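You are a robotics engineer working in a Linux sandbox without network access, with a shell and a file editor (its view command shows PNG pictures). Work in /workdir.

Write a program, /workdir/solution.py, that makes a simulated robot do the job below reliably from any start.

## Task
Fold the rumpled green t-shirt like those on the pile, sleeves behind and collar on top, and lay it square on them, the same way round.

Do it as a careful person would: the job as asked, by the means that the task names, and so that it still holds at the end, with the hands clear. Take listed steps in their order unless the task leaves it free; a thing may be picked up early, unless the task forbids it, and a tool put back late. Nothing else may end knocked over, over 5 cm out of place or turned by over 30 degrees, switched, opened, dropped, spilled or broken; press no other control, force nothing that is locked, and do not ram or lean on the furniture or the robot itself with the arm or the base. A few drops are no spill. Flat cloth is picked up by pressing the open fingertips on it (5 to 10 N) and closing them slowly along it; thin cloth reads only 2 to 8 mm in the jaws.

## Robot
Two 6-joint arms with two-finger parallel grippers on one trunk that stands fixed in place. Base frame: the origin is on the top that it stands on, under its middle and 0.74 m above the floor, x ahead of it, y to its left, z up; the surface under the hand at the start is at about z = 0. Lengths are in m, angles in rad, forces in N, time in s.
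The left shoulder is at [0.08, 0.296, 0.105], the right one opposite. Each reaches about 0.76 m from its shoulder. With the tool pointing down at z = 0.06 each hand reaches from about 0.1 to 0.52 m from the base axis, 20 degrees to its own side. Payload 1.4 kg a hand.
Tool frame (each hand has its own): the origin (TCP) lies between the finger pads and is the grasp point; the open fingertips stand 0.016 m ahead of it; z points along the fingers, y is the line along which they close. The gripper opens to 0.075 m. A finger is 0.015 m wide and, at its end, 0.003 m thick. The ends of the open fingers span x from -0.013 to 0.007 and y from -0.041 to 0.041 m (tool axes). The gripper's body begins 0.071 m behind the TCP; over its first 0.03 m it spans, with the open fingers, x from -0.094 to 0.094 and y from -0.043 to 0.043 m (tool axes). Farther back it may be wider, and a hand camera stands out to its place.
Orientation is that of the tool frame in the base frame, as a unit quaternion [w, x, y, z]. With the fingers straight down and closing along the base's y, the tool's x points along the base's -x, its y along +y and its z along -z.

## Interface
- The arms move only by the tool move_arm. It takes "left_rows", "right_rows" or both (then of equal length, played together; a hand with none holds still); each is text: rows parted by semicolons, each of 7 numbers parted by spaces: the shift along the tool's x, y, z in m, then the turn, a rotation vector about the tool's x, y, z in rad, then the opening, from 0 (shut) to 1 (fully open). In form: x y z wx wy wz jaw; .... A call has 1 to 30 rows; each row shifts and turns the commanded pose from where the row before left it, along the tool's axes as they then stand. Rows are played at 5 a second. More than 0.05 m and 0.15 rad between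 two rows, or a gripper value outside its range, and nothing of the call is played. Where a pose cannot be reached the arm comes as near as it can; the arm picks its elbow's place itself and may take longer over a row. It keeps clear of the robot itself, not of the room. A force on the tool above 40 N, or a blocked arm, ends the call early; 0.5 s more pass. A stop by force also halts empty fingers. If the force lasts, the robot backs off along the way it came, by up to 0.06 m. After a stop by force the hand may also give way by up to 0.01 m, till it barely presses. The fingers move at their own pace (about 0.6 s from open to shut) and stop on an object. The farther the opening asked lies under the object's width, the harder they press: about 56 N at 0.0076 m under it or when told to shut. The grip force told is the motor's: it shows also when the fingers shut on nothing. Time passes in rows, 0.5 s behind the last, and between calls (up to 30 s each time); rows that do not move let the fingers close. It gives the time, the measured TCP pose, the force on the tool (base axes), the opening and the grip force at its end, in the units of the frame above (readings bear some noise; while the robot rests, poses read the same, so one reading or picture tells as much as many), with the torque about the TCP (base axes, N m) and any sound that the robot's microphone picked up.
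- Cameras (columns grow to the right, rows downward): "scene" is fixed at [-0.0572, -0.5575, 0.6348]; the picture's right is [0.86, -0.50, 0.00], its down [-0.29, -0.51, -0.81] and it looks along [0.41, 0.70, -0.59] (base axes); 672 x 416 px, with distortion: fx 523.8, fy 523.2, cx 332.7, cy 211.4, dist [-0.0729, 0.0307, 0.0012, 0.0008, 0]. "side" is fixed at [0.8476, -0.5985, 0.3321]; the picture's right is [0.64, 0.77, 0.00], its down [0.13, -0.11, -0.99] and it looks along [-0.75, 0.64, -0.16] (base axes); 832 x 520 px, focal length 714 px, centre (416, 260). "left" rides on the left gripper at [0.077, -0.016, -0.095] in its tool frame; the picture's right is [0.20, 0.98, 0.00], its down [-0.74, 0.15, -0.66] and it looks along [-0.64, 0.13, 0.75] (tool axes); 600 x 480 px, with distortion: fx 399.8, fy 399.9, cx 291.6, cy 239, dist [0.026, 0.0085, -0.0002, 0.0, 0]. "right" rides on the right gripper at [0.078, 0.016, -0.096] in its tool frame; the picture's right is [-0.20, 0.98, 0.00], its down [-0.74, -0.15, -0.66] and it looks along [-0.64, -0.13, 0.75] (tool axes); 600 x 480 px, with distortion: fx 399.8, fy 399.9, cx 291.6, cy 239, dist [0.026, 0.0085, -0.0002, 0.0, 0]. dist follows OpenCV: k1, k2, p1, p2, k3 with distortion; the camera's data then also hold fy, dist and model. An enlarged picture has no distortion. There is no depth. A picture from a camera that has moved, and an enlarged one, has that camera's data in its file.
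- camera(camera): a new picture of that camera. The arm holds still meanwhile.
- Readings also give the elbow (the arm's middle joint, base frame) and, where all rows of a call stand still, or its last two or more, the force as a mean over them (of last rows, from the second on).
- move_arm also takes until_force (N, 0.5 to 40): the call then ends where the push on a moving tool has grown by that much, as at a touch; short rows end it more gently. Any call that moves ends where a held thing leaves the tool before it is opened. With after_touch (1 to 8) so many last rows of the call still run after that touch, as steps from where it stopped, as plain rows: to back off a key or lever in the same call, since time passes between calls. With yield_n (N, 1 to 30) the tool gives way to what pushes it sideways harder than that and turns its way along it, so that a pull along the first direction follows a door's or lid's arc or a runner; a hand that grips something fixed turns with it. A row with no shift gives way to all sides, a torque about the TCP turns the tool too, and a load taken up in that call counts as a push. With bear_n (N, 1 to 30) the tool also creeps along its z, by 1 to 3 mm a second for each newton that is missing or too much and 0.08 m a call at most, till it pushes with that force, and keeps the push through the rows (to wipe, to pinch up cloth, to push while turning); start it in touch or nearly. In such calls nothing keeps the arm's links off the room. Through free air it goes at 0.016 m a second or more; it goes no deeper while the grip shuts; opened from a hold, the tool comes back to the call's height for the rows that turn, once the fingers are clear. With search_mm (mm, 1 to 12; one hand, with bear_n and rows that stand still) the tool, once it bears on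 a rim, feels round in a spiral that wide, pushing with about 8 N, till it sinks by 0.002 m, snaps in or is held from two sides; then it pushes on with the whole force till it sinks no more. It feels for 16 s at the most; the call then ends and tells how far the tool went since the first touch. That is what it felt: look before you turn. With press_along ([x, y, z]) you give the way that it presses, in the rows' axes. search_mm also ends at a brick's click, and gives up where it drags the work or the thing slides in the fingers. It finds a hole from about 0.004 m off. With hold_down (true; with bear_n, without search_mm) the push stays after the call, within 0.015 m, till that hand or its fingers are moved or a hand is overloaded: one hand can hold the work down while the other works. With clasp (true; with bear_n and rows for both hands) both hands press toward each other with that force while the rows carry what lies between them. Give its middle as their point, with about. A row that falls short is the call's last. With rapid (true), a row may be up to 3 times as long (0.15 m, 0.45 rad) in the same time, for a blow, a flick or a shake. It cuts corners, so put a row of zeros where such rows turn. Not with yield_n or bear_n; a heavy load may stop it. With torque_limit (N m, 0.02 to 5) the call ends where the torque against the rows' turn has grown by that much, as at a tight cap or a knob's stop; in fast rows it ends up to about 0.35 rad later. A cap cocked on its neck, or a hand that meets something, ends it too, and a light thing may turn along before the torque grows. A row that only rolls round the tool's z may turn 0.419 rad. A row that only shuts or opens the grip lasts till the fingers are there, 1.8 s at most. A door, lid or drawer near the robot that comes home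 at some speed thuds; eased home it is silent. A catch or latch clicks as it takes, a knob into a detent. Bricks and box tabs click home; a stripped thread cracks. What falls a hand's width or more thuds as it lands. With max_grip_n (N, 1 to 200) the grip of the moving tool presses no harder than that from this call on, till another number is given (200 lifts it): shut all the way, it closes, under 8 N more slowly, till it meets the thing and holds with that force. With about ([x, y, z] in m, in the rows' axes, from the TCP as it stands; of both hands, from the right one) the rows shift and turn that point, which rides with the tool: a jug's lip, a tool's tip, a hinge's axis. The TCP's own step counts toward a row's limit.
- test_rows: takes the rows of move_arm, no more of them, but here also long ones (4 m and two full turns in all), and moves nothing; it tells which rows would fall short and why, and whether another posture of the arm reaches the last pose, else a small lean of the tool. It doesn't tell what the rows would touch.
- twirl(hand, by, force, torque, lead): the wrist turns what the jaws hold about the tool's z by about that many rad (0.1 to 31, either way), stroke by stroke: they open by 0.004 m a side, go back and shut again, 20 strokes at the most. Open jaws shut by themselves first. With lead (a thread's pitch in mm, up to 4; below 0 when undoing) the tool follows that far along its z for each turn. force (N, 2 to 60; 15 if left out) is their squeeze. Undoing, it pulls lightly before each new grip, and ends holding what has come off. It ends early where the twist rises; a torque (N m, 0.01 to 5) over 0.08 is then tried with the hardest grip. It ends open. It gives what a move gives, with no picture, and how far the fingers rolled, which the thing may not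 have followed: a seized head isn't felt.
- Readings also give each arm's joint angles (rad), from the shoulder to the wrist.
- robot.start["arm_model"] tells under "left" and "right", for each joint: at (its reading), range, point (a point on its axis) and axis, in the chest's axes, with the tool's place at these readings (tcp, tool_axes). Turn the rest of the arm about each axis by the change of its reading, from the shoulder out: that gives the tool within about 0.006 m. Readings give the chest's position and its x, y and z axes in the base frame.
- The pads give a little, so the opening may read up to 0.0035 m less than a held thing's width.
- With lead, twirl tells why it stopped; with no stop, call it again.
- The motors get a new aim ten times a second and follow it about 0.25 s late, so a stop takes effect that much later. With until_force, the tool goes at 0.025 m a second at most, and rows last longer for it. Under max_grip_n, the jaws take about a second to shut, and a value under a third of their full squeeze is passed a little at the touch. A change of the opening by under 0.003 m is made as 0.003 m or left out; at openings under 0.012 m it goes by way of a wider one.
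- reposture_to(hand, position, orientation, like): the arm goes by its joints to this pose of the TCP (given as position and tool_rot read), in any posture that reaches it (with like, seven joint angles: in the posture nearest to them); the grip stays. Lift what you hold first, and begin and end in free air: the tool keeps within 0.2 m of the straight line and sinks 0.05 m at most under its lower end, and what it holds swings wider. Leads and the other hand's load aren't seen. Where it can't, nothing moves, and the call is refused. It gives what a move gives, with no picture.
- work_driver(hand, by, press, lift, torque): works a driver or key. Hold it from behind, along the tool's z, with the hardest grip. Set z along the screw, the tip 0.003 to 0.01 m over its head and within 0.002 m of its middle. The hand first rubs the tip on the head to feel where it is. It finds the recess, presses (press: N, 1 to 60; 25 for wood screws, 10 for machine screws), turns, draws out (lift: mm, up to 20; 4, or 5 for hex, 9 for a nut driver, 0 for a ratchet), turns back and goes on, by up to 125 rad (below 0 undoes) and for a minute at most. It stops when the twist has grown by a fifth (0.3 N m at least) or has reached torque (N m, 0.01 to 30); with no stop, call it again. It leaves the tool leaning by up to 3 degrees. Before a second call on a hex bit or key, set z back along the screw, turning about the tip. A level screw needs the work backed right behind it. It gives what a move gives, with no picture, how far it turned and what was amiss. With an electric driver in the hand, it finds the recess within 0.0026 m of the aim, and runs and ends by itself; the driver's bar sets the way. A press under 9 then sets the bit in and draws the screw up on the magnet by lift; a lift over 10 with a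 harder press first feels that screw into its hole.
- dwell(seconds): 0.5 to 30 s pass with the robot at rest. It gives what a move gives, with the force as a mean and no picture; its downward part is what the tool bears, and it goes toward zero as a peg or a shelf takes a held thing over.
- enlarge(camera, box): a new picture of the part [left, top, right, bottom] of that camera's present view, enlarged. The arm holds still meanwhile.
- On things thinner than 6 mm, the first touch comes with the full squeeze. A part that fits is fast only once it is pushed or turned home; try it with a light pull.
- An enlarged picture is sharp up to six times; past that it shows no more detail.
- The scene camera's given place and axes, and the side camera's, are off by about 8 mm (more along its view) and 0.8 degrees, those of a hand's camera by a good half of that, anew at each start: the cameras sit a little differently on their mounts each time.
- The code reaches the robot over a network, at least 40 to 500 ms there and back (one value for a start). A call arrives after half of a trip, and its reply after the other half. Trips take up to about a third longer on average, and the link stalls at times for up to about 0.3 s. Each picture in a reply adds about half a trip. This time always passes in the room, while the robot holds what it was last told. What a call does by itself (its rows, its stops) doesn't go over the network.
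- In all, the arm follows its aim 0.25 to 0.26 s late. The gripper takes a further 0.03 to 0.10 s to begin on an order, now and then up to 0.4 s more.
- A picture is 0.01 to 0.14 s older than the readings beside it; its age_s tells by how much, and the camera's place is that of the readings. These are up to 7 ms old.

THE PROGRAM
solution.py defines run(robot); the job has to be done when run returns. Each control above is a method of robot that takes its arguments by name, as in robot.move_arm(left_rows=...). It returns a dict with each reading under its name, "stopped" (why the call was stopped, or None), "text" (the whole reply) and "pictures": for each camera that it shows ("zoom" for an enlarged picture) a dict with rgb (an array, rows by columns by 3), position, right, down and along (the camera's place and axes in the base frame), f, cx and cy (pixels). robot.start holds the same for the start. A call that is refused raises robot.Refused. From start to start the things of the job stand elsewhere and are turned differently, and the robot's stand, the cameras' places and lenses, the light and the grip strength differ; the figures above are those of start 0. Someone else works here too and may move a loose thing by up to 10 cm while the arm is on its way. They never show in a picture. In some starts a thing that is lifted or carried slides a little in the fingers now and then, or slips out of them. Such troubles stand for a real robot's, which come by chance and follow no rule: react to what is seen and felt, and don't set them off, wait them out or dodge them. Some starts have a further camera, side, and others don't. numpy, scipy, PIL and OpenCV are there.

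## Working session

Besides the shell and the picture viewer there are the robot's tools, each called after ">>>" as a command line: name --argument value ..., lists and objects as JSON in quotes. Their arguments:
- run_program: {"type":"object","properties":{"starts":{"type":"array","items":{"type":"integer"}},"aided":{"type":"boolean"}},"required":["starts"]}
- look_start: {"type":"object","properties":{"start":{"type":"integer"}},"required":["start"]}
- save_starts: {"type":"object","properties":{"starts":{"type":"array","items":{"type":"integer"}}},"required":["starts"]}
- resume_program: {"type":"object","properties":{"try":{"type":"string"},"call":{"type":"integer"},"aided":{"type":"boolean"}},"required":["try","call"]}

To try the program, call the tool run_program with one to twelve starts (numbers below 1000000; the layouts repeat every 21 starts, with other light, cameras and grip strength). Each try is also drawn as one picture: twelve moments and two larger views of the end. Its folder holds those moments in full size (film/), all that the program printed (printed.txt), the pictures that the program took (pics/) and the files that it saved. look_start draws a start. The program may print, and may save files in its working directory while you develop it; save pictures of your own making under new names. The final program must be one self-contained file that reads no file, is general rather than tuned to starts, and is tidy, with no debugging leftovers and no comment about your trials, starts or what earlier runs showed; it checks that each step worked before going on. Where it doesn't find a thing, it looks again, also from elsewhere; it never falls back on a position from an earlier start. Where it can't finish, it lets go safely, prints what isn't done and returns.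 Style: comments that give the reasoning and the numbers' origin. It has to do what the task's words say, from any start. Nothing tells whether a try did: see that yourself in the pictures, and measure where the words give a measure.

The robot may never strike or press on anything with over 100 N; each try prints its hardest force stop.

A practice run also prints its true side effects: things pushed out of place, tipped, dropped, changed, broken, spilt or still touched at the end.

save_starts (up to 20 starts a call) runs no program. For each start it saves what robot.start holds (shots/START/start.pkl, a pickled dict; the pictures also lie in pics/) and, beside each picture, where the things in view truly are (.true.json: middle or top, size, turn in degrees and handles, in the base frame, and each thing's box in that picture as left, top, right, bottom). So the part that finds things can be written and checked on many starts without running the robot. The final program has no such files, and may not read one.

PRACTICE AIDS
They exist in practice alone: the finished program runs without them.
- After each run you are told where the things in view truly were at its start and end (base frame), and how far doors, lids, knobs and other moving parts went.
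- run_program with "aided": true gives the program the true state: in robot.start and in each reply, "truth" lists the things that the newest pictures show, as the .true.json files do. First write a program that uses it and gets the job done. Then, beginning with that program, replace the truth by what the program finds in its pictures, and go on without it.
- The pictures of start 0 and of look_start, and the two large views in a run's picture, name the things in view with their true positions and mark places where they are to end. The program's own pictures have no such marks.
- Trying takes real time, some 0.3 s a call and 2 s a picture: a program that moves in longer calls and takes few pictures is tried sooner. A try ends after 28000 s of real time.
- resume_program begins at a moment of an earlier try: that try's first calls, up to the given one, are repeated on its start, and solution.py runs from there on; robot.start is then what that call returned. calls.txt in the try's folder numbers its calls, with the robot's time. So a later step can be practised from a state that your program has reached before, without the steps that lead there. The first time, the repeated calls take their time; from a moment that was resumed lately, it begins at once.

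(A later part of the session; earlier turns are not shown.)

```bash
cd /workdir; cat t38.py; cat final.sh; cat mk.sh; cat src/z_dev.py
```

```text
from mock import *
import sys
class FL:
    def __init__(s,scene): s.frame,s.length,s.neck=scene.frame,0.229,scene.neck
class Sc:
    def differs(s,*a): return False
G['Lay']=FL; G['Map']=lambda v:None; G['log']=lambda *a:None; G['FOUR_LAYERS']=0.001
for P in eval(sys.argv[1]):
    G.update(dict(zip(('AT','YL','YR','LL','LR','LC'),P))); W={}
    for o,yaw,neck,pile in (((0.345,-0.028),75,0,BENCH),((0.335,-0.02),78,0.02,Frame((0.378,-0.22),86)),((0.35,-0.04),72,-0.02,Frame((0.395,-0.235),72))):
        J=fresh(True); H=J.hands; H.view=lambda h:None; H.swing({h:BACK for h in HANDS}); H.swing({h:PARK for h in HANDS}); H.robot.r.worst={}
        H.swing({'right':overhead(J.arms['right'],pile.origin)}); sc=Sc(); sc.frame=Frame(o,yaw); sc.neck=neck; J.pile=pile
        J.fold_sides(sc)
        for k,v in H.robot.r.worst.items(): W[k]=min(W.get(k,(9,'')),v)
    print(P,{k:(round(v[0]*1e3),v[1]) for k,v in W.items() if k not in('jump','w0','s0')})
#!/bin/bash
# builds the self-contained program: no dev.py, no lines that end in #DEV
cd /workdir; cat src/a_geometry.py src/b_motion.py src/c_vision.py src/d_map.py src/e_shapes.py src/e_push.py src/f_job.py | grep -v '#DEV$' > solution.py; python -m py_compile solution.py
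awk 'length>100{print FILENAME": "FNR": "length}' solution.py; grep -n "say(\|log(\|draw(\|inspect\|save_state\|open(" solution.py; wc -l solution.py
#!/bin/bash
cd /workdir; cat src/a_geometry.py src/b_motion.py src/c_vision.py src/d_map.py src/dev.py src/e_shapes.py src/e_push.py src/f_job.py "$@" > solution.py; python -m py_compile solution.py
def inspect(J, P, tag='end', z=0.052):
    H = J.hands; H.jaw['right'] = 1.0; log('   ', tag, H.robot.tl + H.robot.pl)
    if tag == 'home': return
    H.swing({'right': vec(-0.9, -0.3, 1.6, 1.4, 1.4, 0.6)}); snap(H, 'scene', tag + 'pic')
_run = run; _Job = Job
def Job(robot):
    J = _Job(robot); robot.H = J.hands; return J
def run(robot):
    robot = Spy(robot); k = which_start(robot)
    V = json.load(open('/workdir/variants.json')); v = {**V.get('all', {}), **V.get(str(k), {})}; globals().update(v)
    _run(robot)
```

```bash
cd /workdir; cat src/a_geometry.py src/b_motion.py
```

```text
"""Fold the rumpled t-shirt and lay it square on the pile.

1. The hand cameras survey the table; matching their views also calibrates the soft arms.
2. Both hands hang the shirt by its shoulders and lay it out smooth, face up.
3. They lift it across its middle and lay it down halved, the hem's half underneath.
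4. The pile stands out of the left hand's reach, so the right hand slides it nearer.
5. Both hands lay the shirt on it in a Z, sides and sleeves underneath, and one pats it down.
6. The right hand pushes the pile back to where it stood.

Lengths are in metres; headings, leans and tilts in degrees; joint angles in radians.
"""
import re
from itertools import product

import cv2
import numpy as np
from scipy import ndimage
from scipy.spatial import cKDTree
from scipy.spatial.transform import Rotation

HANDS = ("left", "right")
SIDE = {"left": 1, "right": -1}
UP = np.array([0.0, 0.0, 1.0])
TIP = 0.016        # the fingertips stand this far ahead of the TCP
FULL_GAP = 0.075   # the gripper's whole opening


class Trouble(Exception):
    """A step did not work out."""


# ---------------------------------------------------------------- geometry

def vec(*numbers):
    return np.array(numbers, float)


def turn(rotvec):
    return cv2.Rodrigues(np.array(rotvec, float))[0]


def rotvec(matrix):
    return Rotation.from_matrix(matrix).as_rotvec()


def along(degrees):
    """The level unit vector with this heading."""
    return vec(np.cos(np.radians(degrees)), np.sin(np.radians(degrees)), 0)


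def heading(v):
    return np.degrees(np.arctan2(v[1], v[0]))


def wrap(degrees):
    return (degrees + 180) % 360 - 180


def tool(yaw, lean=0.0, toward=0.0):
    """Fingers down, closing across the heading `yaw`; then the tips lean toward a heading."""
    down = turn(np.radians(yaw) * UP) @ np.diag([-1.0, 1.0, -1.0])
    return turn(np.radians(lean) * along(toward - 90)) @ down


def wrist_of(reach, z, lean):
    """Seen from the side, where the wrist lies from the shoulder, as outward + 1j * upward."""
    # The shoulder is 0.02 m out and 0.105 m up. Unleaned, the fingertips hang 0.257 m under the
    # wrist and 0.044 m nearer in.
    return reach - 0.02 + 1j * (z - 0.105) + complex(0.044, 0.257) * np.exp(1j * lean)


class Arm:
    """One arm's kinematics, from the model that the robot gives."""

    MOVING = [0, 1, 3, 4, 5, 6]   # the third of the seven readings belongs to no joint

    def __init__(self, model, chest):
        self.rest = np.array(model["at"])[self.MOVING]
        self.points = np.array(model["point"])[self.MOVING] + chest
        axes = np.array(model["axis"])[self.MOVING]
        self.axes = axes / np.linalg.norm(axes, axis=1, keepdims=True)
        self.tcp = np.array(model["tcp"]) + chest
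        self.tool_axes = Rotation.from_matrix(np.array(model["tool_axes"]).T).as_matrix()
        # The margin keeps a trailing or sagging arm off its joints' ends.
        self.low, self.high = (np.array(model["range"])[self.MOVING] + [0.06, -0.06]).T
        # The elbow is straight at 0.24 rad; near there the arm stalls and misreads forces.
        self.low[2] = 0.62
        self.foot = self.points[0] * [1, 1, 0]
        self.offset = np.zeros(6)   # true joint angles less the readings
        self.mount = np.zeros(6)    # the camera's true turn and shift on its mount

    def chain(self, q):
        """The tool's place and axes, and each joint's place and axis."""
        rot, shift, points, axes = np.eye(3), np.zeros(3), [], []
        for point, axis, angle in zip(self.points, self.axes, q - self.rest):
            points.append(rot @ point + shift)
            axes.append(rot @ axis)
            step = turn(axis * angle)
            shift = rot @ (point - step @ point) + shift
            rot = rot @ step
        return rot @ self.tcp + shift, rot @ self.tool_axes, np.array(points), np.array(axes)

    def pose(self, q):
        return self.chain(q)[:2]

    def within_reach(self, tip, axes):
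        """The axes, leaned outward as far as a high or far place demands."""
        out = (tip - self.foot) * [1, 1, 0]
        reach = np.linalg.norm(out)
        lean = np.arctan2(axes[:, 2] @ out / reach, -axes[2, 2])
        for need in np.arange(lean, max(lean, np.pi / 2) + 0.005, 0.01):
            wrist = wrist_of(reach, tip[2], need)   # two links of 0.26 m have to get it there
            if abs(wrist) < 0.49 and np.angle(wrist) - np.arccos(abs(wrist) / 0.52) < need + 0.07:
                break
        return turn((need - lean) * np.cross(out / reach, UP)) @ axes

    def reaches(self, tip, axes):
        return np.allclose(self.within_reach(tip, axes), axes)

    def cramped(self, tip, axes):
        """Whether the camera, which stands 0.1 m out from the hand, comes near the arm's foot."""
        return np.linalg.norm((tip + axes @ vec(0.1, 0, -0.12) - self.foot)[:2]) < 0.135

    def level(self, tip, yaw, lean):
        """A pose with both fingertips equally high: it leans only about their closing line."""
        outward = np.sign(along(yaw) @ (tip - self.foot))
        for more in range(50):
            axes = tool(yaw, lean + outward * more, yaw)
            if self.reaches(tip, axes):
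                break
        return tip, axes

    def solve(self, tip, axes, q):
        """True joint angles for the fingertips' pose, from the guess q; the lean gives way."""
        axes = self.within_reach(tip, axes)
        place = tip - TIP * axes[:, 2]
        weight = 0.02   # m per rad: the place counts far more than the lean
        low, high = self.low + self.offset, self.high + self.offset
        q = np.clip(q, low, high)
        for _ in range(40):
            p, rot, points, hinges = self.chain(q)
            error = np.r_[place - p, weight * rotvec(axes @ rot.T)]
            jacobian = np.r_[np.cross(hinges, p - points).T, weight * hinges.T]
            free = np.ones(6, bool)
            for _ in range(3):
                j = jacobian * free
                step = np.linalg.solve(j.T @ j + 2e-5 * np.eye(6), j.T @ error)
                stuck = ((q <= low) & (step < 0)) | ((q >= high) & (step > 0))
                if not stuck.any():
                    break
                free &= ~stuck
            size = np.abs(step).max()
            q = np.clip(q + step * 0.3 / max(size, 0.3), low, high)
            if size < 1e-3:
                break
        return q


# ---------------------------------------------------------------- moving

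def raised(poses, by):
    return {h: (tip + by * UP, axes) for h, (tip, axes) in poses.items()}


class Hands:
    """Moves the fingertips in true coordinates, through the robot's relative rows."""

    def __init__(self, robot):
        self.robot, self.now = robot, robot.start
        chest = np.array(self.now["chest position"])
        self.arms = {h: Arm(self.now["arm_model"][h], chest) for h in HANDS}
        # Rows count along the commanded axes, so these are tracked; the commanded place is
        # taken from the reading at each call, which cancels the soft joints' sag.
        self.aimed = {h: self.read_pose(h)[1] for h in HANDS}
        self.jaw = {h: 1.0 for h in HANDS}

    def readings(self, hand):
        return np.array(self.now[hand + "_joint angles"])[Arm.MOVING]

    def joints(self, hand):
        return self.readings(hand) + self.arms[hand].offset

    def read_pose(self, hand):
        w, x, y, z = self.now[hand + "_tool_rot"]
        return np.array(self.now[hand + "_position"]), Rotation.from_quat([x, y, z, w]).as_matrix()

    def pose(self, hand):
        """The fingertips' true place and the tool's true axes."""
        place, axes = self.arms[hand].pose(self.joints(hand))
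        return place + TIP * axes[:, 2], axes

    def gap(self, hand):
        return self.now[hand + "_finger_gap"]

    def call(self, rows, **options):
        """One call of move_arm; a stop leaves the command where the tool is."""
        for h in rows:
            options[h + "_rows"] = ";".join(" ".join(f"{x:.5f}" for x in row) for row in rows[h])
        try:
            self.now = self.robot.move_arm(**options)
            short = [float(x) for x in re.findall(r"short by ([0-9.]+) m", self.now["text"])]
            amiss = self.now["stopped"] or max(short, default=0) > 0.02 and "a pose is out of reach"
        except self.robot.Refused as refusal:
            amiss = f"a move was refused: {refusal}"
        if amiss:
            self.aimed.update({h: self.read_pose(h)[1] for h in rows})
            raise Trouble(amiss)

    def play(self, paths, **options):
        """Play equally long lists of true joint angles, in rows of under 0.05 m and 0.15 rad."""
        last = {h: (self.read_pose(h)[0], self.aimed[h]) for h in paths}
        rows = {h: [] for h in paths}
        for step in zip(*paths.values()):
            goal = {h: self.arms[h].pose(q - self.arms[h].offset) for h, q in zip(paths, step)}
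            shift = {h: goal[h][0] - last[h][0] for h in paths}
            swing = {h: rotvec(last[h][1].T @ goal[h][1]) for h in paths}
            parts = 1 + int(max(max(np.linalg.norm(shift[h]) / 0.049,
                                    np.linalg.norm(swing[h]) / 0.148) for h in paths))
            for h in paths:
                rows[h] += [[*(shift[h] @ last[h][1] @ turn(swing[h] * k / parts) / parts),
                             *(swing[h] / parts), self.jaw[h]] for k in range(parts)]
            last = goal
        self.aimed.update({h: last[h][1] for h in paths})
        for first in range(0, len(next(iter(rows.values()))), 30):
            self.call({h: rows[h][first:first + 30] for h in rows}, **options)

    def move(self, *waypoints, pace=0.04, **options):
        """Straight lines through waypoints {hand: (fingertips, axes)}, pace metres a row."""
        last = {h: self.pose(h) for h in waypoints[0]}
        paths = {h: [self.joints(h)] for h in last}
        for goal in waypoints:
            swing = {h: rotvec(last[h][1].T @ goal[h][1]) for h in last}
            steps = 1 + int(max(max(np.linalg.norm(goal[h][0] - last[h][0]) / pace,
                                    np.linalg.norm(swing[h]) / 0.13) for h in last))
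            for share in np.arange(1, steps + 1) / steps:
                for h in last:
                    axes = last[h][1] @ turn(swing[h] * share)
                    tip = last[h][0] + (goal[h][0] - last[h][0]) * share
                    paths[h].append(self.arms[h].solve(tip, axes, paths[h][-1]))
            last = goal
        self.play({h: path[1:] for h, path in paths.items()}, **options)

    def swing(self, goals):
        """Go to true joint angles {hand: q} by the joints, which never meets a joint's end."""
        steps = 1
        for h, q in goals.items():
            poses = [self.arms[h].pose(a) for a in np.linspace(self.joints(h), q, 9)]
            steps = max([steps] + [8 * max(np.linalg.norm(a[0] - b[0]) / 0.046,
                                           np.linalg.norm(rotvec(a[1].T @ b[1])) / 0.14)
                                   for a, b in zip(poses, poses[1:])])
        self.play({h: np.linspace(self.joints(h), q, int(steps) + 2)[1:] for h, q in goals.items()})

    def swing_to(self, goals):
        """Go to poses {hand: (fingertips, axes)} by the joints."""
        self.swing({h: self.arms[h].solve(tip, axes, self.guess(h, tip, axes))
                    for h, (tip, axes) in goals.items()})

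    def guess(self, hand, tip, axes):
        """Of a few plain postures that face the place, the one whose tool is turned most alike."""
        arm = self.arms[hand]
        postures = [vec(0, 0, 1.6, 1.3, 1.57, roll) for roll in (-1.6, -0.8, 0, 0.8, 1.6)]
        for q in postures:
            q[0] = np.radians(heading(tip - arm.foot)) * arm.axes[0, 2]
        return min(postures, key=lambda q: np.linalg.norm(rotvec(arm.pose(q)[1].T @ axes)))

    def settle(self, goals):
        """Friction leaves the tool some millimetres short: add what is missing, twice at most."""
        for _ in range(2):
            if all(np.linalg.norm(self.pose(h)[0] - tip) < 0.003 for h, (tip, _) in goals.items()):
                return
            self.move(goals)

    def rise(self, hands, by):
        self.move(raised({h: self.pose(h) for h in hands}, by))

    def stand(self, hands, rows=1, **options):
        self.call({h: [[0, 0, 0, 0, 0, 0, self.jaw[h]]] * rows for h in hands}, **options)

    def set_jaws(self, hands, gap):
        """The jaws go to this gap in the next move."""
        self.jaw.update({h: gap / FULL_GAP for h in hands})

    def bearing(self, hand, force):
        """The options of move_arm that keep the hand pressing straight down."""
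        return {"bear_n": force, "press_along": [float(x) for x in -UP @ self.aimed[hand]]}

    def press(self, hand, z, force):
        """Creep down from just above the level z until the fingertips bear on what lies there."""
        for _ in range(9):
            before = self.pose(hand)[0][2]
            self.stand([hand], 4, **self.bearing(hand, force))
            tip = self.pose(hand)[0]
            if tip[2] < z - 0.02:
                break
            if before - 0.002 < tip[2] < z + 0.02:
                return tip
        raise Trouble("the fingers did not come to rest where they should")

    def picture(self, hand):
        READ[self.robot.n + 1] = hand, self.readings(hand); pickle.dump(READ, open('readings.pkl', 'wb')) #DEV
        return self.readings(hand), self.robot.camera(camera=hand)["pictures"][hand]

    def view(self, hand):
        return View(self.arms[hand], *self.picture(hand))
```

```bash
cd /workdir; cat src/c_vision.py src/d_map.py
```

```text
# ---------------------------------------------------------------- seeing

CLOTH_Z = 0.003   # the outline of two flat layers of cloth lies about this high


def tint_of(rgb):
    """Green less red as a share of all light: shadows and exposure do not change it."""
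    smooth = cv2.GaussianBlur(rgb.astype(np.float32), (0, 0), 0.8)
    return (smooth[..., 1] - smooth[..., 0]) / (smooth.sum(2) + 20)


def own_hand(pictures):
    """The pixels that are dark and not green in most of a hand's pictures: its open gripper."""
    votes = 0
    for picture in pictures:
        level = cv2.GaussianBlur(picture["rgb"].max(2), (0, 0), 1)
        votes += (level < 0.62 * np.percentile(level, 80)) & (tint_of(picture["rgb"]) < 0.03)
    parts = ndimage.label(ndimage.binary_opening(votes > 0.7 * len(pictures)))[0]
    return ndimage.binary_fill_holes(np.isin(parts, parts[-1][parts[-1] > 0]))


class View:
    """A hand camera's picture, sorted into green cloth, bare table and the rest."""

    def __init__(self, arm, readings, picture):
        self.arm, self.readings, self.rgb = arm, readings, picture["rgb"]
        self.lens = np.array([[picture["f"], 0, picture["cx"]],
                              [0, picture.get("fy", picture["f"]), picture["cy"]], [0, 0, 1]])
        self.dist = np.array(picture.get("dist", np.zeros(5)), float)
        self.play = np.zeros(6)   # this posture's own turn and shift, from the joints' slack
        p, rot = arm.pose(readings)
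        axes = np.array([picture["right"], picture["down"], picture["along"]]).T
        self.axes_on_tool = rot.T @ Rotation.from_matrix(axes).as_matrix()
        self.place_on_tool = rot.T @ (np.array(picture["position"]) - p)

        tint = tint_of(self.rgb)
        clearance = ndimage.distance_transform_edt(~arm.in_picture)
        self.clear = clearance > 4
        self.cloth = ndimage.binary_opening((tint > 0.03) & self.clear, iterations=2)
        self.cloth = ndimage.binary_fill_holes(self.cloth)   # the print belongs to the cloth
        self.table = ndimage.binary_opening((tint < -0.035) & self.clear) & ~self.cloth

        edge = self.cloth & ~ndimage.binary_erosion(self.cloth, border_value=1)
        edge &= (ndimage.distance_transform_edt(~self.table) < 4.5) & (clearance > 8)
        rows, cols = (a[::4] for a in np.nonzero(edge))
        blur = cv2.GaussianBlur(self.cloth.astype(np.float32), (0, 0), 3)
        inward = np.stack([g[rows, cols] for g in np.gradient(blur)[::-1]], 1)
        inward /= np.linalg.norm(inward, axis=1, keepdims=True) + 1e-9
        pixels = np.c_[cols, rows].astype(float)
        self.edge_rays = self.rays(pixels)
        self.tangent_rays = self.rays(pixels + inward[:, ::-1] * [1, -1])

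    def fingertip_miss(self, mount):
        """How many pixels the two fingertips are seen from where this mount would show them."""
        tips = vec([0.007, -0.039, TIP], [0.007, 0.039, TIP]) - self.place_on_tool
        rows, cols = np.nonzero(self.arm.in_picture)
        seen = []
        for u, v in self._pixels(tips @ self.axes_on_tool):
            near = np.hypot(cols - u, rows - v) < 60
            top = near & (rows < rows[near].min() + 4)
            seen.append([cols[top].mean(), rows[top].min()])
        shown = self._pixels((tips - mount[3:]) @ turn(mount[:3]) @ self.axes_on_tool)
        return (shown - seen).ravel()

    def _pixels(self, seen):
        depth = np.maximum(seen[..., 2], 1e-3)
        x, y = seen[..., 0] / depth, seen[..., 1] / depth
        k1, k2, p1, p2, k3 = self.dist
        r2 = np.minimum(x * x + y * y, 2.0)
        scale = 1 + r2 * (k1 + r2 * (k2 + r2 * k3))
        x, y = (x * scale + 2 * p1 * x * y + p2 * (r2 + 2 * x * x),
                y * scale + p1 * (r2 + 2 * y * y) + 2 * p2 * x * y)
        return np.stack([x, y], -1) * np.diag(self.lens)[:2] + self.lens[:2, 2]

    def rays(self, pixels):
        if len(pixels) == 0:
            return np.zeros((0, 3))
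        flat = cv2.undistortPoints(pixels[:, None], self.lens, self.dist)[:, 0]
        return np.c_[flat, np.ones(len(flat))]

    def camera(self):
        """The camera's true place and axes, as well as they are known."""
        p, rot = self.arm.pose(self.readings + self.arm.offset)
        p, rot = p + self.play[3:], turn(self.play[:3]) @ rot
        return (p + rot @ (self.place_on_tool + self.arm.mount[3:]),
                rot @ turn(self.arm.mount[:3]) @ self.axes_on_tool)

    def project(self, points):
        place, axes = self.camera()
        return self._pixels((points - place) @ axes)

    def outline(self, z=CLOTH_Z):
        """The cloth's edge cast on the level z: points and their unit normals."""
        place, axes = self.camera()
        cast = []
        for rays in (self.edge_rays, self.tangent_rays):
            way = rays @ axes.T
            cast.append(place + way * (z - place[2]) / np.minimum(way[:, 2:], -1e-3))
        normals = np.cross(cast[1] - cast[0], UP)
        return cast[0], normals / (np.linalg.norm(normals, axis=1, keepdims=True) + 1e-12)


def pair_up(points, normals, others, other_normals, reach):
    """Indices of outline points that lie within reach of each other and face the same way."""
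    if len(points) == 0 or len(others) == 0:
        return np.zeros(0, int), np.zeros(0, int)
    tree = cKDTree(np.c_[others, reach * other_normals])
    distance, nearest = tree.query(np.c_[points, reach * normals])
    near = np.flatnonzero(distance < reach)
    return near, nearest[near]


def calibrate(views):
    """Find the joints' offsets and the cameras' mounts that make all views' outlines agree.

    Returns for each view the share of its outline that other views confirm within 4 mm.
    """
    arms = list(dict.fromkeys(view.arm for view in views))
    first_play = 12 * len(arms)
    # What to expect: joints 2 degrees off, mounts 0.5 degrees and 3 mm, as the robot's
    # description has it; a posture's own slack is a fraction of that.
    spread = np.r_[np.tile([0.04] * 6 + [0.008] * 3 + [0.004] * 3, len(arms)),
                   np.tile([0.008] * 3 + [0.002] * 3, len(views))]
    x = np.zeros(len(spread))
    for reach in np.r_[np.geomspace(0.08, 0.004, 14), 0.004, 0.004]:
        for i, arm in enumerate(arms):
            arm.offset, arm.mount = x[12 * i:12 * i + 6], x[12 * i + 6:12 * i + 12]
        outlines, slopes = [], []
        prior = np.diag(spread ** -2)
        for k, view in enumerate(views):
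            own = slice(first_play + 6 * k, first_play + 6 * k + 6)
            view.play = x[own]
            tcp, rot, joints, hinges = view.arm.chain(view.readings + view.arm.offset)
            place = view.camera()[0]
            # How the camera turns and shifts with each unknown.
            motion = np.zeros((6, len(x)))
            i = 12 * arms.index(view.arm)
            motion[:, i:i + 6] = np.r_[hinges.T, np.cross(hinges, place - joints).T]
            motion[:3, i + 6:i + 9] = motion[3:, i + 9:i + 12] = rot
            motion[:, own] = np.eye(6)
            motion[3:, own][:, :3] = np.cross(np.eye(3), place - tcp).T
            # The fingertips themselves are only some millimetres off.
            tip = np.zeros((3, len(x)))
            tip[:, i:i + 6] = np.cross(hinges, tcp - joints).T
            prior += tip.T @ tip / (0.008 ** 2 * len(views))
            points, normals = view.outline()
            ray = points - place
            # A ray's foot slides along the ray to stay on the table.
            felt = normals - UP * ((normals * ray).sum(1) / ray[:, 2])[:, None]
            outlines.append((points, normals))
            slopes.append(np.c_[np.cross(ray, felt), felt] @ motion)
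        normal, gradient = prior, prior @ x
        for i, arm in enumerate(arms):
            view = next(view for view in views if view.arm is arm)
            miss = view.fingertip_miss(arm.mount)
            slope = np.zeros((4, len(x)))
            for k, nudge in enumerate(1e-4 * np.eye(6)):
                slope[:, 12 * i + 6 + k] = (view.fingertip_miss(arm.mount + nudge) - miss) / 1e-4
            normal += slope.T @ slope / 2 ** 2   # a tip is found to 2 pixels
            gradient += slope.T @ miss / 2 ** 2
        confirmed = [np.zeros(len(points), bool) for points, _ in outlines]
        for a, b in zip(*np.triu_indices(len(views), 1)):
            i, j = pair_up(*outlines[a], *outlines[b], reach)
            miss = ((outlines[a][0][i] - outlines[b][0][j]) * outlines[b][1][j]).sum(1)
            # Neighbouring points err alike, so each counts for little.
            weight = 0.3 / len(views) / ((reach / 4) ** 2 + miss ** 2)
            slope = slopes[a][i] - slopes[b][j]
            normal += slope.T @ (slope * weight[:, None])
            gradient += slope.T @ (miss * weight)
            confirmed[a][i] = confirmed[b][j] = True
        x = x - np.linalg.solve(normal, gradient)
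    return np.array([c.mean() if len(c) else 0.0 for c in confirmed])


CELL = 0.002                  # the map's grain
MAP_X, MAP_Y = (-0.06, 0.80), (-0.72, 0.52)   # all that the arms reach


class Map:
    """Views merged on the level z, as seen from straight above."""

    def __init__(self, views, z=CLOTH_Z):
        x, y = np.meshgrid(np.arange(*MAP_X, CELL), np.arange(*MAP_Y, CELL), indexing="ij")
        self.points = np.stack([x, y, np.full_like(x, z)], -1)
        cloth, table = np.zeros((2, *x.shape), bool)
        colour, weights = np.zeros((*x.shape, 3)), np.zeros(x.shape)
        for view in views:
            pixels = view.project(self.points).astype(np.float32)
            layers = np.dstack([view.cloth, view.table, view.clear]).astype(np.float32)
            layers = cv2.remap(layers, pixels, None, cv2.INTER_LINEAR) > 0.5
            cloth |= layers[..., 0]
            table |= layers[..., 1]
            # The steepest view of a spot shows it best.
            ray = self.points - view.camera()[0]
            weight = layers[..., 2] * (ray[..., 2] ** 2 / (ray ** 2).sum(-1)) ** 8
            colour += cv2.remap(view.rgb, pixels, None, cv2.INTER_LINEAR) * weight[..., None]
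            weights += weight
        self.rgb = (colour / (weights[..., None] + 1e-30)).astype(np.uint8)
        self.table = table
        # What stands up hides the table behind it from one view, but not from another.
        self.cloth = ndimage.binary_fill_holes(ndimage.binary_opening(cloth & ~table, iterations=2))

    def pieces(self):
        """The masks of the pieces of cloth over 100 cm2, the largest first."""
        labels = ndimage.label(self.cloth)[0]
        masks = [labels == k for k in 1 + np.argsort(-np.bincount(labels.ravel())[1:])[:4]]
        masks = [mask for mask in masks if mask.sum() * CELL ** 2 > 0.01]
        if not masks:
            raise Trouble("no cloth is in sight")
        return masks

    def middle(self, mask):
        return self.points[mask].mean(0)

    def outline(self, mask):
        """The points of the mask's outline, anticlockwise, one every CELL."""
        found = cv2.findContours(mask.astype(np.uint8), cv2.RETR_EXTERNAL, cv2.CHAIN_APPROX_NONE)
        cols, rows = max(found[0], key=len)[:, 0].T
        line = ndimage.gaussian_filter1d(self.points[rows, cols, :2], 1.5, axis=0, mode="wrap")
        line = line @ [1, 1j]
        if (np.conj(line) * np.roll(line, -1)).imag.sum() < 0:
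            line = line[::-1]
        line = evenly(np.r_[line, line[0]])
        return np.c_[line.real, line.imag, np.zeros(len(line))]

    def differs(self, newer, point):
        """Whether a newer map shows the cloth's edge elsewhere within 0.09 m of the point."""
        # Folds that stand up seem to shift between views, and most of all over the table.
        gone = newer.table & ndimage.binary_erosion(self.cloth, iterations=8)
        come = newer.cloth & ndimage.binary_erosion(self.table, iterations=18)
        near = np.linalg.norm(self.points - point, axis=-1) < 0.09
        log("differs", (gone & near).sum(), (come & near).sum(), ((newer.table | newer.cloth) & near).sum()) #DEV
        return ((gone | come) & near).sum() * CELL ** 2 > 0.0008


def evenly(line):
    """A line of complex numbers, sampled once every CELL."""
    length = np.r_[0, np.cumsum(np.abs(np.diff(line)))]
    return np.interp(np.arange(0, length[-1], CELL), length, line)


class Frame:
    """A place and a heading on the table; frame(s, t) lies s ahead of it and t to its left."""

    def __init__(self, origin, yaw):
        self.origin, self.yaw = vec(origin[0], origin[1], 0), wrap(yaw)
        self.place = complex(origin[0], origin[1])

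    def __call__(self, s, t=0.0, z=0.0):
        return self.origin + s * along(self.yaw) + t * along(self.yaw + 90) + z * UP

    def local(self, points):
        return (points - self.origin) @ turn(np.radians(self.yaw) * UP)

    def near(self, other, metres, degrees):
        return (np.linalg.norm(self.origin - other.origin) < metres
                and abs(wrap(self.yaw - other.yaw)) < degrees)


def match(outline, corners, accept=lambda frame: True):
    """Where a stretch of the outline runs most like the line through corners [(s, t), ...].

    Returns the frame of those corners and the mean miss.
    """
    shape = evenly(np.array(corners) @ [1, 1j])
    line = outline @ [1, 1j, 0]
    stretches = line[(np.arange(len(line))[:, None] + np.arange(len(shape))) % len(line)]
    centred = stretches - stretches.mean(1, keepdims=True)
    spin = np.exp(1j * np.angle(centred @ np.conj(shape - shape.mean())))
    miss = np.abs(centred - spin[:, None] * (shape - shape.mean())).mean(1)
    for k in np.argsort(miss):
        origin = stretches[k].mean() - spin[k] * shape.mean()
        frame = Frame((origin.real, origin.imag), np.degrees(np.angle(spin[k])))
        if accept(frame):
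            return frame, miss[k]
    return None, np.inf
```

```bash
cd /workdir; cat src/e_shapes.py src/e_push.py; cat src/dev.py
```

```text
# ---------------------------------------------------------------- the shirt and its pile

# The things' own measures. On the shirt, s runs toward the collar and t to the left of that.
HALF_WIDTH = 0.16                                          # of the shirt's body
LENGTH, PEAK_T = 0.432, 0.052                              # s and t of the collar's two peaks
NECKLINE = 0.014                                           # the neck's edge is this much lower
PILE_LENGTH, PILE_WIDTH, PILE_TOP = 0.229, 0.189, 0.042
# The outline from a collar peak along the shoulder and round the sleeve to the armpit.
SHOULDER = [(0, 0), (-0.009, 0.007), (-0.040, 0.0975), (-0.097, 0.203), (-0.186, 0.154),
            (-0.175, 0.118)]

# Where the shirt is hung by its shoulders. What hangs outside a grip curls and may be laid as a
# pleat, so the right hand takes the sleeve's seam; the left one has no room to go as far out.
GRIP_S, GRIP_T = 0.368, {"left": 0.132, "right": -0.153}

# Where the work is laid: in the strip that both hands reach, lengthwise, the collar to the left.
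FLAT = Frame((0.275, -0.175), 78)     # the spread shirt's hem
HALVED = Frame((0.337, -0.035), 75)   # the halved shirt's fold
BENCH = Frame((0.385, -0.228), 79)    # the pile's middle while the shirt is laid on it


def reach(outline, t):
    """How far ahead an outline of points (s, t) reaches on the line t."""
    return outline[np.abs(outline[:, 1] - t) < 1.5 * CELL, 0].max(initial=0)


class Lay:
    """How the shirt lies once it has been laid lengthwise, flat or halved.

    Its frame is at the middle of the straight end, the hem or the fold, and faces the collar;
    the collar's middle lies `neck` to the left, and its peaks lie `length` ahead.
    """

    def __init__(self, scene):
        outline = scene.outline(scene.pieces()[0])
        self.halved = np.ptp(FLAT.local(outline)[:, 0]) < 0.33
        sides = 0.03 if self.halved else 0.16   # how far the sides run before a sleeve hides them
        # The map's scale is only good to a few per cent, so a slightly wider body is tried too.
        fits = [match(outline, [(sides, t), (0, t), (0, -t), (sides, -t)],
                      lambda found: found.near(FLAT, 0.3, 25))
                for t in (HALF_WIDTH, HALF_WIDTH + 0.005)]
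        frame, self.miss = min(fits, key=lambda fit: fit[1])
        if self.miss > 0.014:
            raise Trouble("the shirt does not lie as it was laid")
        if self.halved:   # the fold's corners are rounded: its middle part tells the direction
            s, t, _ = frame.local(outline).T
            end = (s < 0.03) & (np.abs(t) < HALF_WIDTH - 0.03)
            slope, ahead = np.polyfit(t[end], s[end], 1)
            frame = Frame(frame(ahead), frame.yaw - np.degrees(slope))
        self.frame, self.outline = frame, frame.local(outline)
        # The collar's peaks stand 0.012 m out of the edge 0.025 m to either side of them.
        necks = np.arange(-0.03, 0.031, 0.002)
        edge = np.array([[[reach(self.outline, neck + side * (PEAK_T + aside)) for side in (1, -1)]
                          for aside in (-0.025, 0, 0.025)] for neck in necks]).mean(2)
        peaks = edge @ [-0.5, 1, -0.5]
        best = peaks.argmax()
        self.neck, self.length, self.peaks = necks[best], edge[best, 1], peaks[best]
        log('lay', frame.origin.round(3), round(frame.yaw, 1), round(self.miss, 4), round(self.length, 3), [reach(self.outline, t).round(3) for t in (.099, .052, 0, -.052, -.099)]) #DEV


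def flat_fault(scene):
    """Under 1 if the shirt lies flat; a pleat shows as a narrow or crooked body."""
    try:
        lay = Lay(scene)
    except Trouble:
        return np.inf
    say('flat', round(lay.miss, 4), round(lay.length, 3)) #DEV
    return np.inf if lay.halved else lay.miss / 0.004


def half_fault(scene):
    """Under 1 if it lies halved: fold straight, about the pile's length, collar over the hem."""
    try:
        lay = Lay(scene)
    except Trouble:
        return np.inf
    say('half', round(lay.miss, 4), round(lay.length, 3), round(lay.neck, 3), round(lay.peaks, 4)) #DEV
    return max(lay.miss / 0.008, abs(lay.length - PILE_LENGTH) / 0.021, 2 - lay.peaks / 0.005)


def find_shoulders(scene):
    """Where to take the shirt: the points GRIP_S, GRIP_T on its two shoulders."""
    outline = scene.outline(scene.pieces()[0])
    points, misses = {}, []
    for h in HANDS:
        peak, miss = match(outline, [(s, SIDE[h] * t) for s, t in SHOULDER[::SIDE[h]]])
        points[h] = peak(GRIP_S - LENGTH, GRIP_T[h] - SIDE[h] * PEAK_T)
        misses.append(miss)
    span = np.linalg.norm(points["left"] - points["right"])
    log("shoulders", misses, span, heading(points["left"] - points["right"]) - 90) #DEV
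    if max(misses) < 0.004 and 0.16 < span < 0.31:
        return points
    # Once the shirt has been laid its sleeves are drawn in, but the print shows its middle line.
    printed = print_of(scene, scene.pieces()[0])
    log('print', len(printed)) #DEV
    if len(printed) * CELL ** 2 < 0.001:
        raise Trouble("the shirt's shoulders cannot be made out")
    chest = Frame(printed.mean(0), FLAT.yaw)
    # The grips lie 0.02 m inside the edge; more than 0.1 m from the print, that would be the hem's.
    return {h: chest(min(reach(chest.local(outline), GRIP_T[h]) - 0.02, 0.1), GRIP_T[h])
            for h in HANDS}


def find_rectangle(outline, near_yaw=None):
    """The frame and size of a roughly rectangular outline, by the middle parts of its sides."""
    centre, size, angle = cv2.minAreaRect(outline[:, :2].astype(np.float32))
    frame = Frame(centre, angle + 90 * (size[1] > size[0]) if near_yaw is None else near_yaw)
    for _ in range(4):
        distances, slopes = [], []
        for side in range(4):
            out, across, _ = Frame(frame.origin, frame.yaw + 90 * side).local(outline).T
            middle = (out > 0) & (np.abs(across) < 0.6 * np.abs(across).max())
            slope, distance = np.polyfit(across[middle], out[middle], 1)
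            distances.append(distance)
            slopes.append(slope)
        ahead, left, behind, right = distances
        frame = Frame(frame((ahead - behind) / 2, (left - right) / 2),
                      wrap(frame.yaw - np.degrees(np.arctan(np.mean(slopes)))))
    return frame, ahead + behind, left + right


def print_of(scene, piece):
    """The points of the white print on a piece of cloth: nearly twice as red as the green."""
    inner = ndimage.binary_erosion(piece, iterations=4)
    red = scene.rgb[..., 0].astype(float)
    return scene.points[inner & (red > 1.8 * np.median(red[inner]))]


# ---------------------------------------------------------------- planning pushes

WALL, EDGE = 0.395, -0.195  # from the pile's own place: the wall ahead, the table's edge aside
RUN_UP = 0.04               # a push begins this far behind the pile
# Degrees of turn in a metre of pushing, at the most; the long edges give the longer lever.
CURVE = {-90: 320, 90: 320, 0: 180, 180: 110}
# How far behind the middle, as seen from above, the fingers meet the pile: about half its width or
# length, but the shirt's upper fold bulges to the left and hides that side.
BEHIND = {-90: 0.086, 90: 0.093, 0: 0.117, 180: 0.114}


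def unit(degrees):
    return np.exp(1j * np.radians(degrees))


class Push:
    """A push on one edge of the pile, `facing` degrees from the way that its collar points.

    The fingers are too slippery to push askew: the pile goes square to that edge while it turns.
    Places are complex numbers here, and places and yaws may be whole arrays.
    """

    def __init__(self, facing, camera_first, length, curve):
        self.facing, self.length, self.curve = facing, length, curve * CURVE[facing]
        # The fingers are upright on the camera's side and slope on the other. To push with that
        # one the hand leans back as far as the camera, which then nears the table, allows; the
        # fingertips' leading corner then stands 0.012 m ahead and as much higher.
        self.roll, self.lean = (180, 5) if camera_first else (0, 36)
        ahead, self.clearance = (0.002, 0.005) if camera_first else (0.012, 0.003)
        # Off the middle, the push turns the pile. Both fingers, 0.04 m from the hand's middle,
        # stay 0.02 m inside its corners.
        # On a short edge that lever is small, and the hand has to be turned a little ahead.
        breadth, lead = (PILE_LENGTH, 1) if facing % 180 else (PILE_WIDTH, 5)
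        aside = np.clip(1.4 * curve, -1, 1)
        self.contact = complex(-BEHIND[facing] - ahead, -aside * (breadth / 2 - 0.06))
        self.roll += aside * lead
        # Each push brings errors of its own, and more so a long one, or one with the slope.
        self.effort = 1 + length / 0.2 + 0.2 * (not camera_first)

    def moved(self, place, yaw, far):
        """The pile's place and yaw once it has gone this far."""
        spin = self.curve * max(far, 0)
        return place + far * np.sinc(spin / 360) * unit(yaw + self.facing + spin / 2), yaw + spin

    def way(self, place, yaw, step):
        """The fingertips' place and the hand's yaw, step by step from the start of the run-up."""
        for far in np.linspace(-RUN_UP, self.length, 2 + int((RUN_UP + self.length) / step)):
            middle, facing = self.moved(place, yaw, far)
            facing = facing + self.facing
            yield middle + self.contact * unit(facing), facing + self.roll


def pushes(lengths, curves):
    return [Push(*kind) for kind in product(CURVE, (True, False), lengths, curves)]


class Route:
    """Chooses the pushes that bring the pile home, and keeps it clear of dead ends on the way.

    For a grid of places and yaws it works out how much effort is still to be expected from there.
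    """

    GRAIN = vec(0.015, 0.015, 5)      # of x, y and yaw
    SCATTER = vec(0.009, 0.009, 3.5)  # of where a push leaves the pile
    LOST = 30                         # counts for a pile that cannot be brought home

    def __init__(self, arm, home, start):
        self.foot, self.home, self.home_yaw = complex(*arm.foot[:2]), home.place, home.yaw
        ends = [(*frame.origin[:2], frame.yaw) for frame in (home, start)]
        self.corner, margin = np.min(ends, 0) - 7 * self.GRAIN, 8 * self.GRAIN
        x, y, yaw = np.ix_(*map(np.arange, self.corner, np.max(ends, 0) + margin, self.GRAIN))
        place, options = x + 1j * y, []
        for push in pushes((0.04, 0.06, 0.085, 0.115, 0.15, 0.2, 0.26), (-1, -0.5, 0, 0.5, 1)):
            able = self.able(push, place, yaw)
            options.append((push.effort, able, self.cells(push, place, yaw)[:, able]))
        left = self.miss(place, yaw)
        for _ in range(7):   # each round looks one push farther ahead
            self.expected = ndimage.gaussian_filter(left, self.SCATTER / self.GRAIN, mode="nearest")
            for effort, able, cells in options:
                left[able] = np.minimum(left[able], effort + self.read(cells))

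    def miss(self, place, yaw):
        """What it counts to leave the pile here: 0.015 m or 10 degrees off equals one push."""
        return np.minimum(np.abs((place - self.home) / 0.015) ** 2
                          + ((yaw - self.home_yaw) / 10) ** 2, self.LOST)

    def able(self, push, place, yaw):
        """Whether the arm can make this push, clear of itself, the wall and the table's edge."""
        fine, lean = True, np.radians(push.lean)
        for tip, facing in push.way(place, yaw, 0.07):
            out, ahead = tip - self.foot, unit(facing)
            reach, roll = np.abs(out), np.angle(ahead / out)
            # The camera stands out behind the hand, the fingers' slopes stand 0.094 m out ahead,
            # and the wrist's motor 0.125 m outward; the last two lie 0.09 and 0.19 m up the hand.
            camera = out - ahead * (0.1 * np.cos(lean) + 0.12 * np.sin(lean))
            parts = (tip + ahead * (0.094 - 0.09 * np.sin(lean)),
                     tip + 0.125 * out / reach - ahead * 0.19 * np.sin(lean))
            fine = (fine & (reach > 0.2) & (np.abs(camera) > 0.13) & (np.abs(roll) < 1.9)
                    & (np.abs(wrist_of(reach, 0, lean * np.cos(roll))) < 0.5)
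                    & (((tip - self.home) / unit(self.home_yaw)).imag > EDGE + 0.02))
            for part in parts:
                fine &= ((part - self.home) / unit(self.home_yaw)).real < WALL - 0.02
        return fine

    def cells(self, push, place, yaw):
        place, yaw = push.moved(place, yaw, push.length)
        state = np.stack(np.broadcast_arrays(place.real, place.imag, yaw), -1)
        return np.moveaxis((state - self.corner) / self.GRAIN, -1, 0)

    def read(self, cells):
        return ndimage.map_coordinates(self.expected, cells, order=1, cval=self.LOST)

    def next_push(self, pile):
        """The best push from where the pile lies; None if it is best left there."""
        best, least = None, self.miss(pile.place, pile.yaw)
        for push in pushes(np.arange(0.035, 0.27, 0.01), np.linspace(-1, 1, 11)):
            effort = push.effort + self.read(self.cells(push, pile.place, pile.yaw)[:, None])[0]
            if effort < least and self.able(push, pile.place, pile.yaw):
                best, least = push, effort
        if best: log('plan', round(least, 1), best.facing, best.lean, round(best.length * 1e3), round(best.curve * best.length)) #DEV
        return best

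# ---- development only
import time, pickle, glob, json
say=_print=print; _LOG=[]; READ={}; REDO=False
def log(*a):
    if not _LOG: _LOG.append(open('log.txt','w'))
    _print(*a,file=_LOG[0],flush=True)
class Spy:
    def __init__(s,r):
        s.r=r; s.start=r.start; s.n=0; s.Refused=r.Refused; s.truth=None; s.tl=''; s.pl=''
    def __getattr__(s,name):
        def f(**kw):
            t=time.time(); L=getattr(s.r,name)(**kw); s.n+=1
            if 'clock' in L:
                hs=[h for h in HANDS if h+'_rows' in kw]; n=kw[hs[0]+'_rows'].count(';')+1 if hs else 0
                o={k:v for k,v in kw.items() if 'rows' not in k and k!='press_along'}
                log(f"[{s.n}] {time.time()-t:.0f}s t={L['clock']} n={n} {o or ''} {(L['stopped'] or '')[:90]}",*[f"| {h[0]} {(s.H.pose(h)[0]*1e3).round().astype(int) if 0 else (true_tip(s.H,L,h)*1e3).round().astype(int)} F{np.round(L[h+'_wrist_force']).astype(int)} g{L[h+'_finger_gap']*1e3:.1f}/{L[h+'_grasp_force']:.0f}" for h in hs])
                for l in L['text'].split('\n'):
                    if not l.startswith(('left_','right_','chest','clock','stopped')) and 'joints allow' not in l and 'so far' not in l: log('     >>',l[:250])
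                e=np.array(L['left_elbow'])
                if e[1]-e[0]>0.45: log('     !! left elbow',e)
            if 'truth' in L:
                T=L['truth']; T=T['things'] if isinstance(T,dict) else T
                for th in T:
                    if th['name']=='green t-shirt': s.truth=th; s.tl=f"c {(np.array(th['corners'])*1e3).round().astype(int).tolist()} own {(np.array(th['own_corners'])*1e3).round().astype(int).tolist()} neck {(np.array(th['neck'])*1e3).round().astype(int).tolist()} open {th['lies_open']} top {th['top_z']} mid {(np.array(th['centre'])*1e3).round().astype(int).tolist()}"
                ps=[t for t in T if t['name'].startswith('folded')]
                if ps: s.both={int(t['centre'][2]>0.02):[round(t['centre'][0]*1e3),round(t['centre'][1]*1e3),round(t['yaw']+90)] for t in ps}
                if ps: t=max(ps,key=lambda t:t['centre'][2]); s.pl=f" pile {[round(t['centre'][0]*1e3),round(t['centre'][1]*1e3),t['yaw']]}" if t['centre'][2]>0.02 else s.pl
            return L
        return f
def true_tip(H,L,h):
    p,R=H.arms[h].pose(np.array(L[h+'_joint angles'])[Arm.MOVING]+H.arms[h].offset); return p+TIP*R[:,2]
def snap(H,cams,tag):
    for c in cams.split():
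        if c=='side' and 'side' not in H.robot.start.get('pictures',{}): continue
        p=H.robot.camera(camera=c)['pictures'][c]; cv2.imwrite(f'p_{H.robot.n:03d}_{c}_{tag}.jpg',p['rgb'][...,::-1])
    log('   ',tag,H.robot.tl+H.robot.pl)
def draw(H,m,tag,marks=(),lines=()):
    im=np.ascontiguousarray(m.rgb[...,::-1]); k=2; im=cv2.resize(im,None,fx=k,fy=k,interpolation=cv2.INTER_CUBIC)
    px=lambda p:(int(((p[1]-MAP_Y[0])/CELL+0.5)*k),int(((p[0]-MAP_X[0])/CELL+0.5)*k))
    for x in np.arange(0,0.8,0.1):
        for y in np.arange(-0.7,0.51,0.1): cv2.circle(im,px((x,y)),1,(255,255,0),-1)
    for p in marks: cv2.circle(im,px(p),4,(0,0,255),-1)
    for l in lines: cv2.polylines(im,[np.array([px(p) for p in l])],False,(0,255,255),1,cv2.LINE_AA)
    cv2.imwrite(f'm_{H.robot.n:03d}_{tag}.jpg',im[::-1,::-1]); log('   ',tag,H.robot.tl+H.robot.pl)
def which_start(robot):
    p=robot.start['pictures']['scene']['position']
    for f in glob.glob('/workdir/shots/*/pics/000_scene.json'):
        if np.abs(np.array(json.load(open(f))['position'])-p).max()<1e-3: return int(f.split('/')[3])
    return -1

def save_state(J,**kw):
    H=J.hands; kw={k:(('F',v.origin,v.yaw) if isinstance(v,Frame) else v) for k,v in kw.items()}
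    pickle.dump(dict(arms={h:a.__dict__ for h,a in H.arms.items()},aimed=H.aimed,jaw=H.jaw,now={k:v for k,v in H.now.items() if k not in('pictures','truth')},kw=kw),open(f'state_{H.robot.n}.pkl','wb')); log('state',H.robot.n)
def load_state(robot,f):
    D=pickle.load(open(f,'rb')); robot=Spy(robot); robot.start=pickle.load(open('/workdir/shots/2/start.pkl','rb')); J=Job(robot); H=robot.H=J.hands
    for h in HANDS: H.arms[h].__dict__.update(D['arms'][h])
    H.aimed,H.jaw,H.now=D['aimed'],D['jaw'],D['now']
    return J,{k:(Frame(*v[1:]) if isinstance(v,tuple) and isinstance(v[0],str) else v) for k,v in D['kw'].items()}
def resume_state(robot):
    """find the saved state that fits robot.start (a hand picture or readings) and the variant for it"""
    best=None
    for f in glob.glob('/workdir/runs/*/state_*.pkl'):
        n=pickle.load(open(f,'rb'))['now']
        if 'left_position' in robot.start: d=sum(np.abs(np.array(n[h+'_position'])-robot.start[h+'_position']).sum() for h in HANDS)
        else:
            h,p=next(iter(robot.start['pictures'].items())); w,x,y,z=n[h+'_tool_rot']
            d=np.linalg.norm(np.array(n[h+'_position'])+Rotation.from_quat([x,y,z,w]).apply([.0775,-.016*SIDE[h],-.0955])-p['position'])
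        if best is None or d<best[0]: best=(d,f)
    J,kw=load_state(robot,best[1]); key=best[1].split('/')[3]
    V=json.load(open('/workdir/variants.json')); v={**V.get('all',{}),**V.get(key,{})}
    say(key,round(best[0],4),v)
    return J,kw,v

def box(F,l=0.229,w=0.189): return [F(a*l/2,b*w/2) for a,b in ((1,1),(1,-1),(-1,-1),(-1,1),(1,1))]
```

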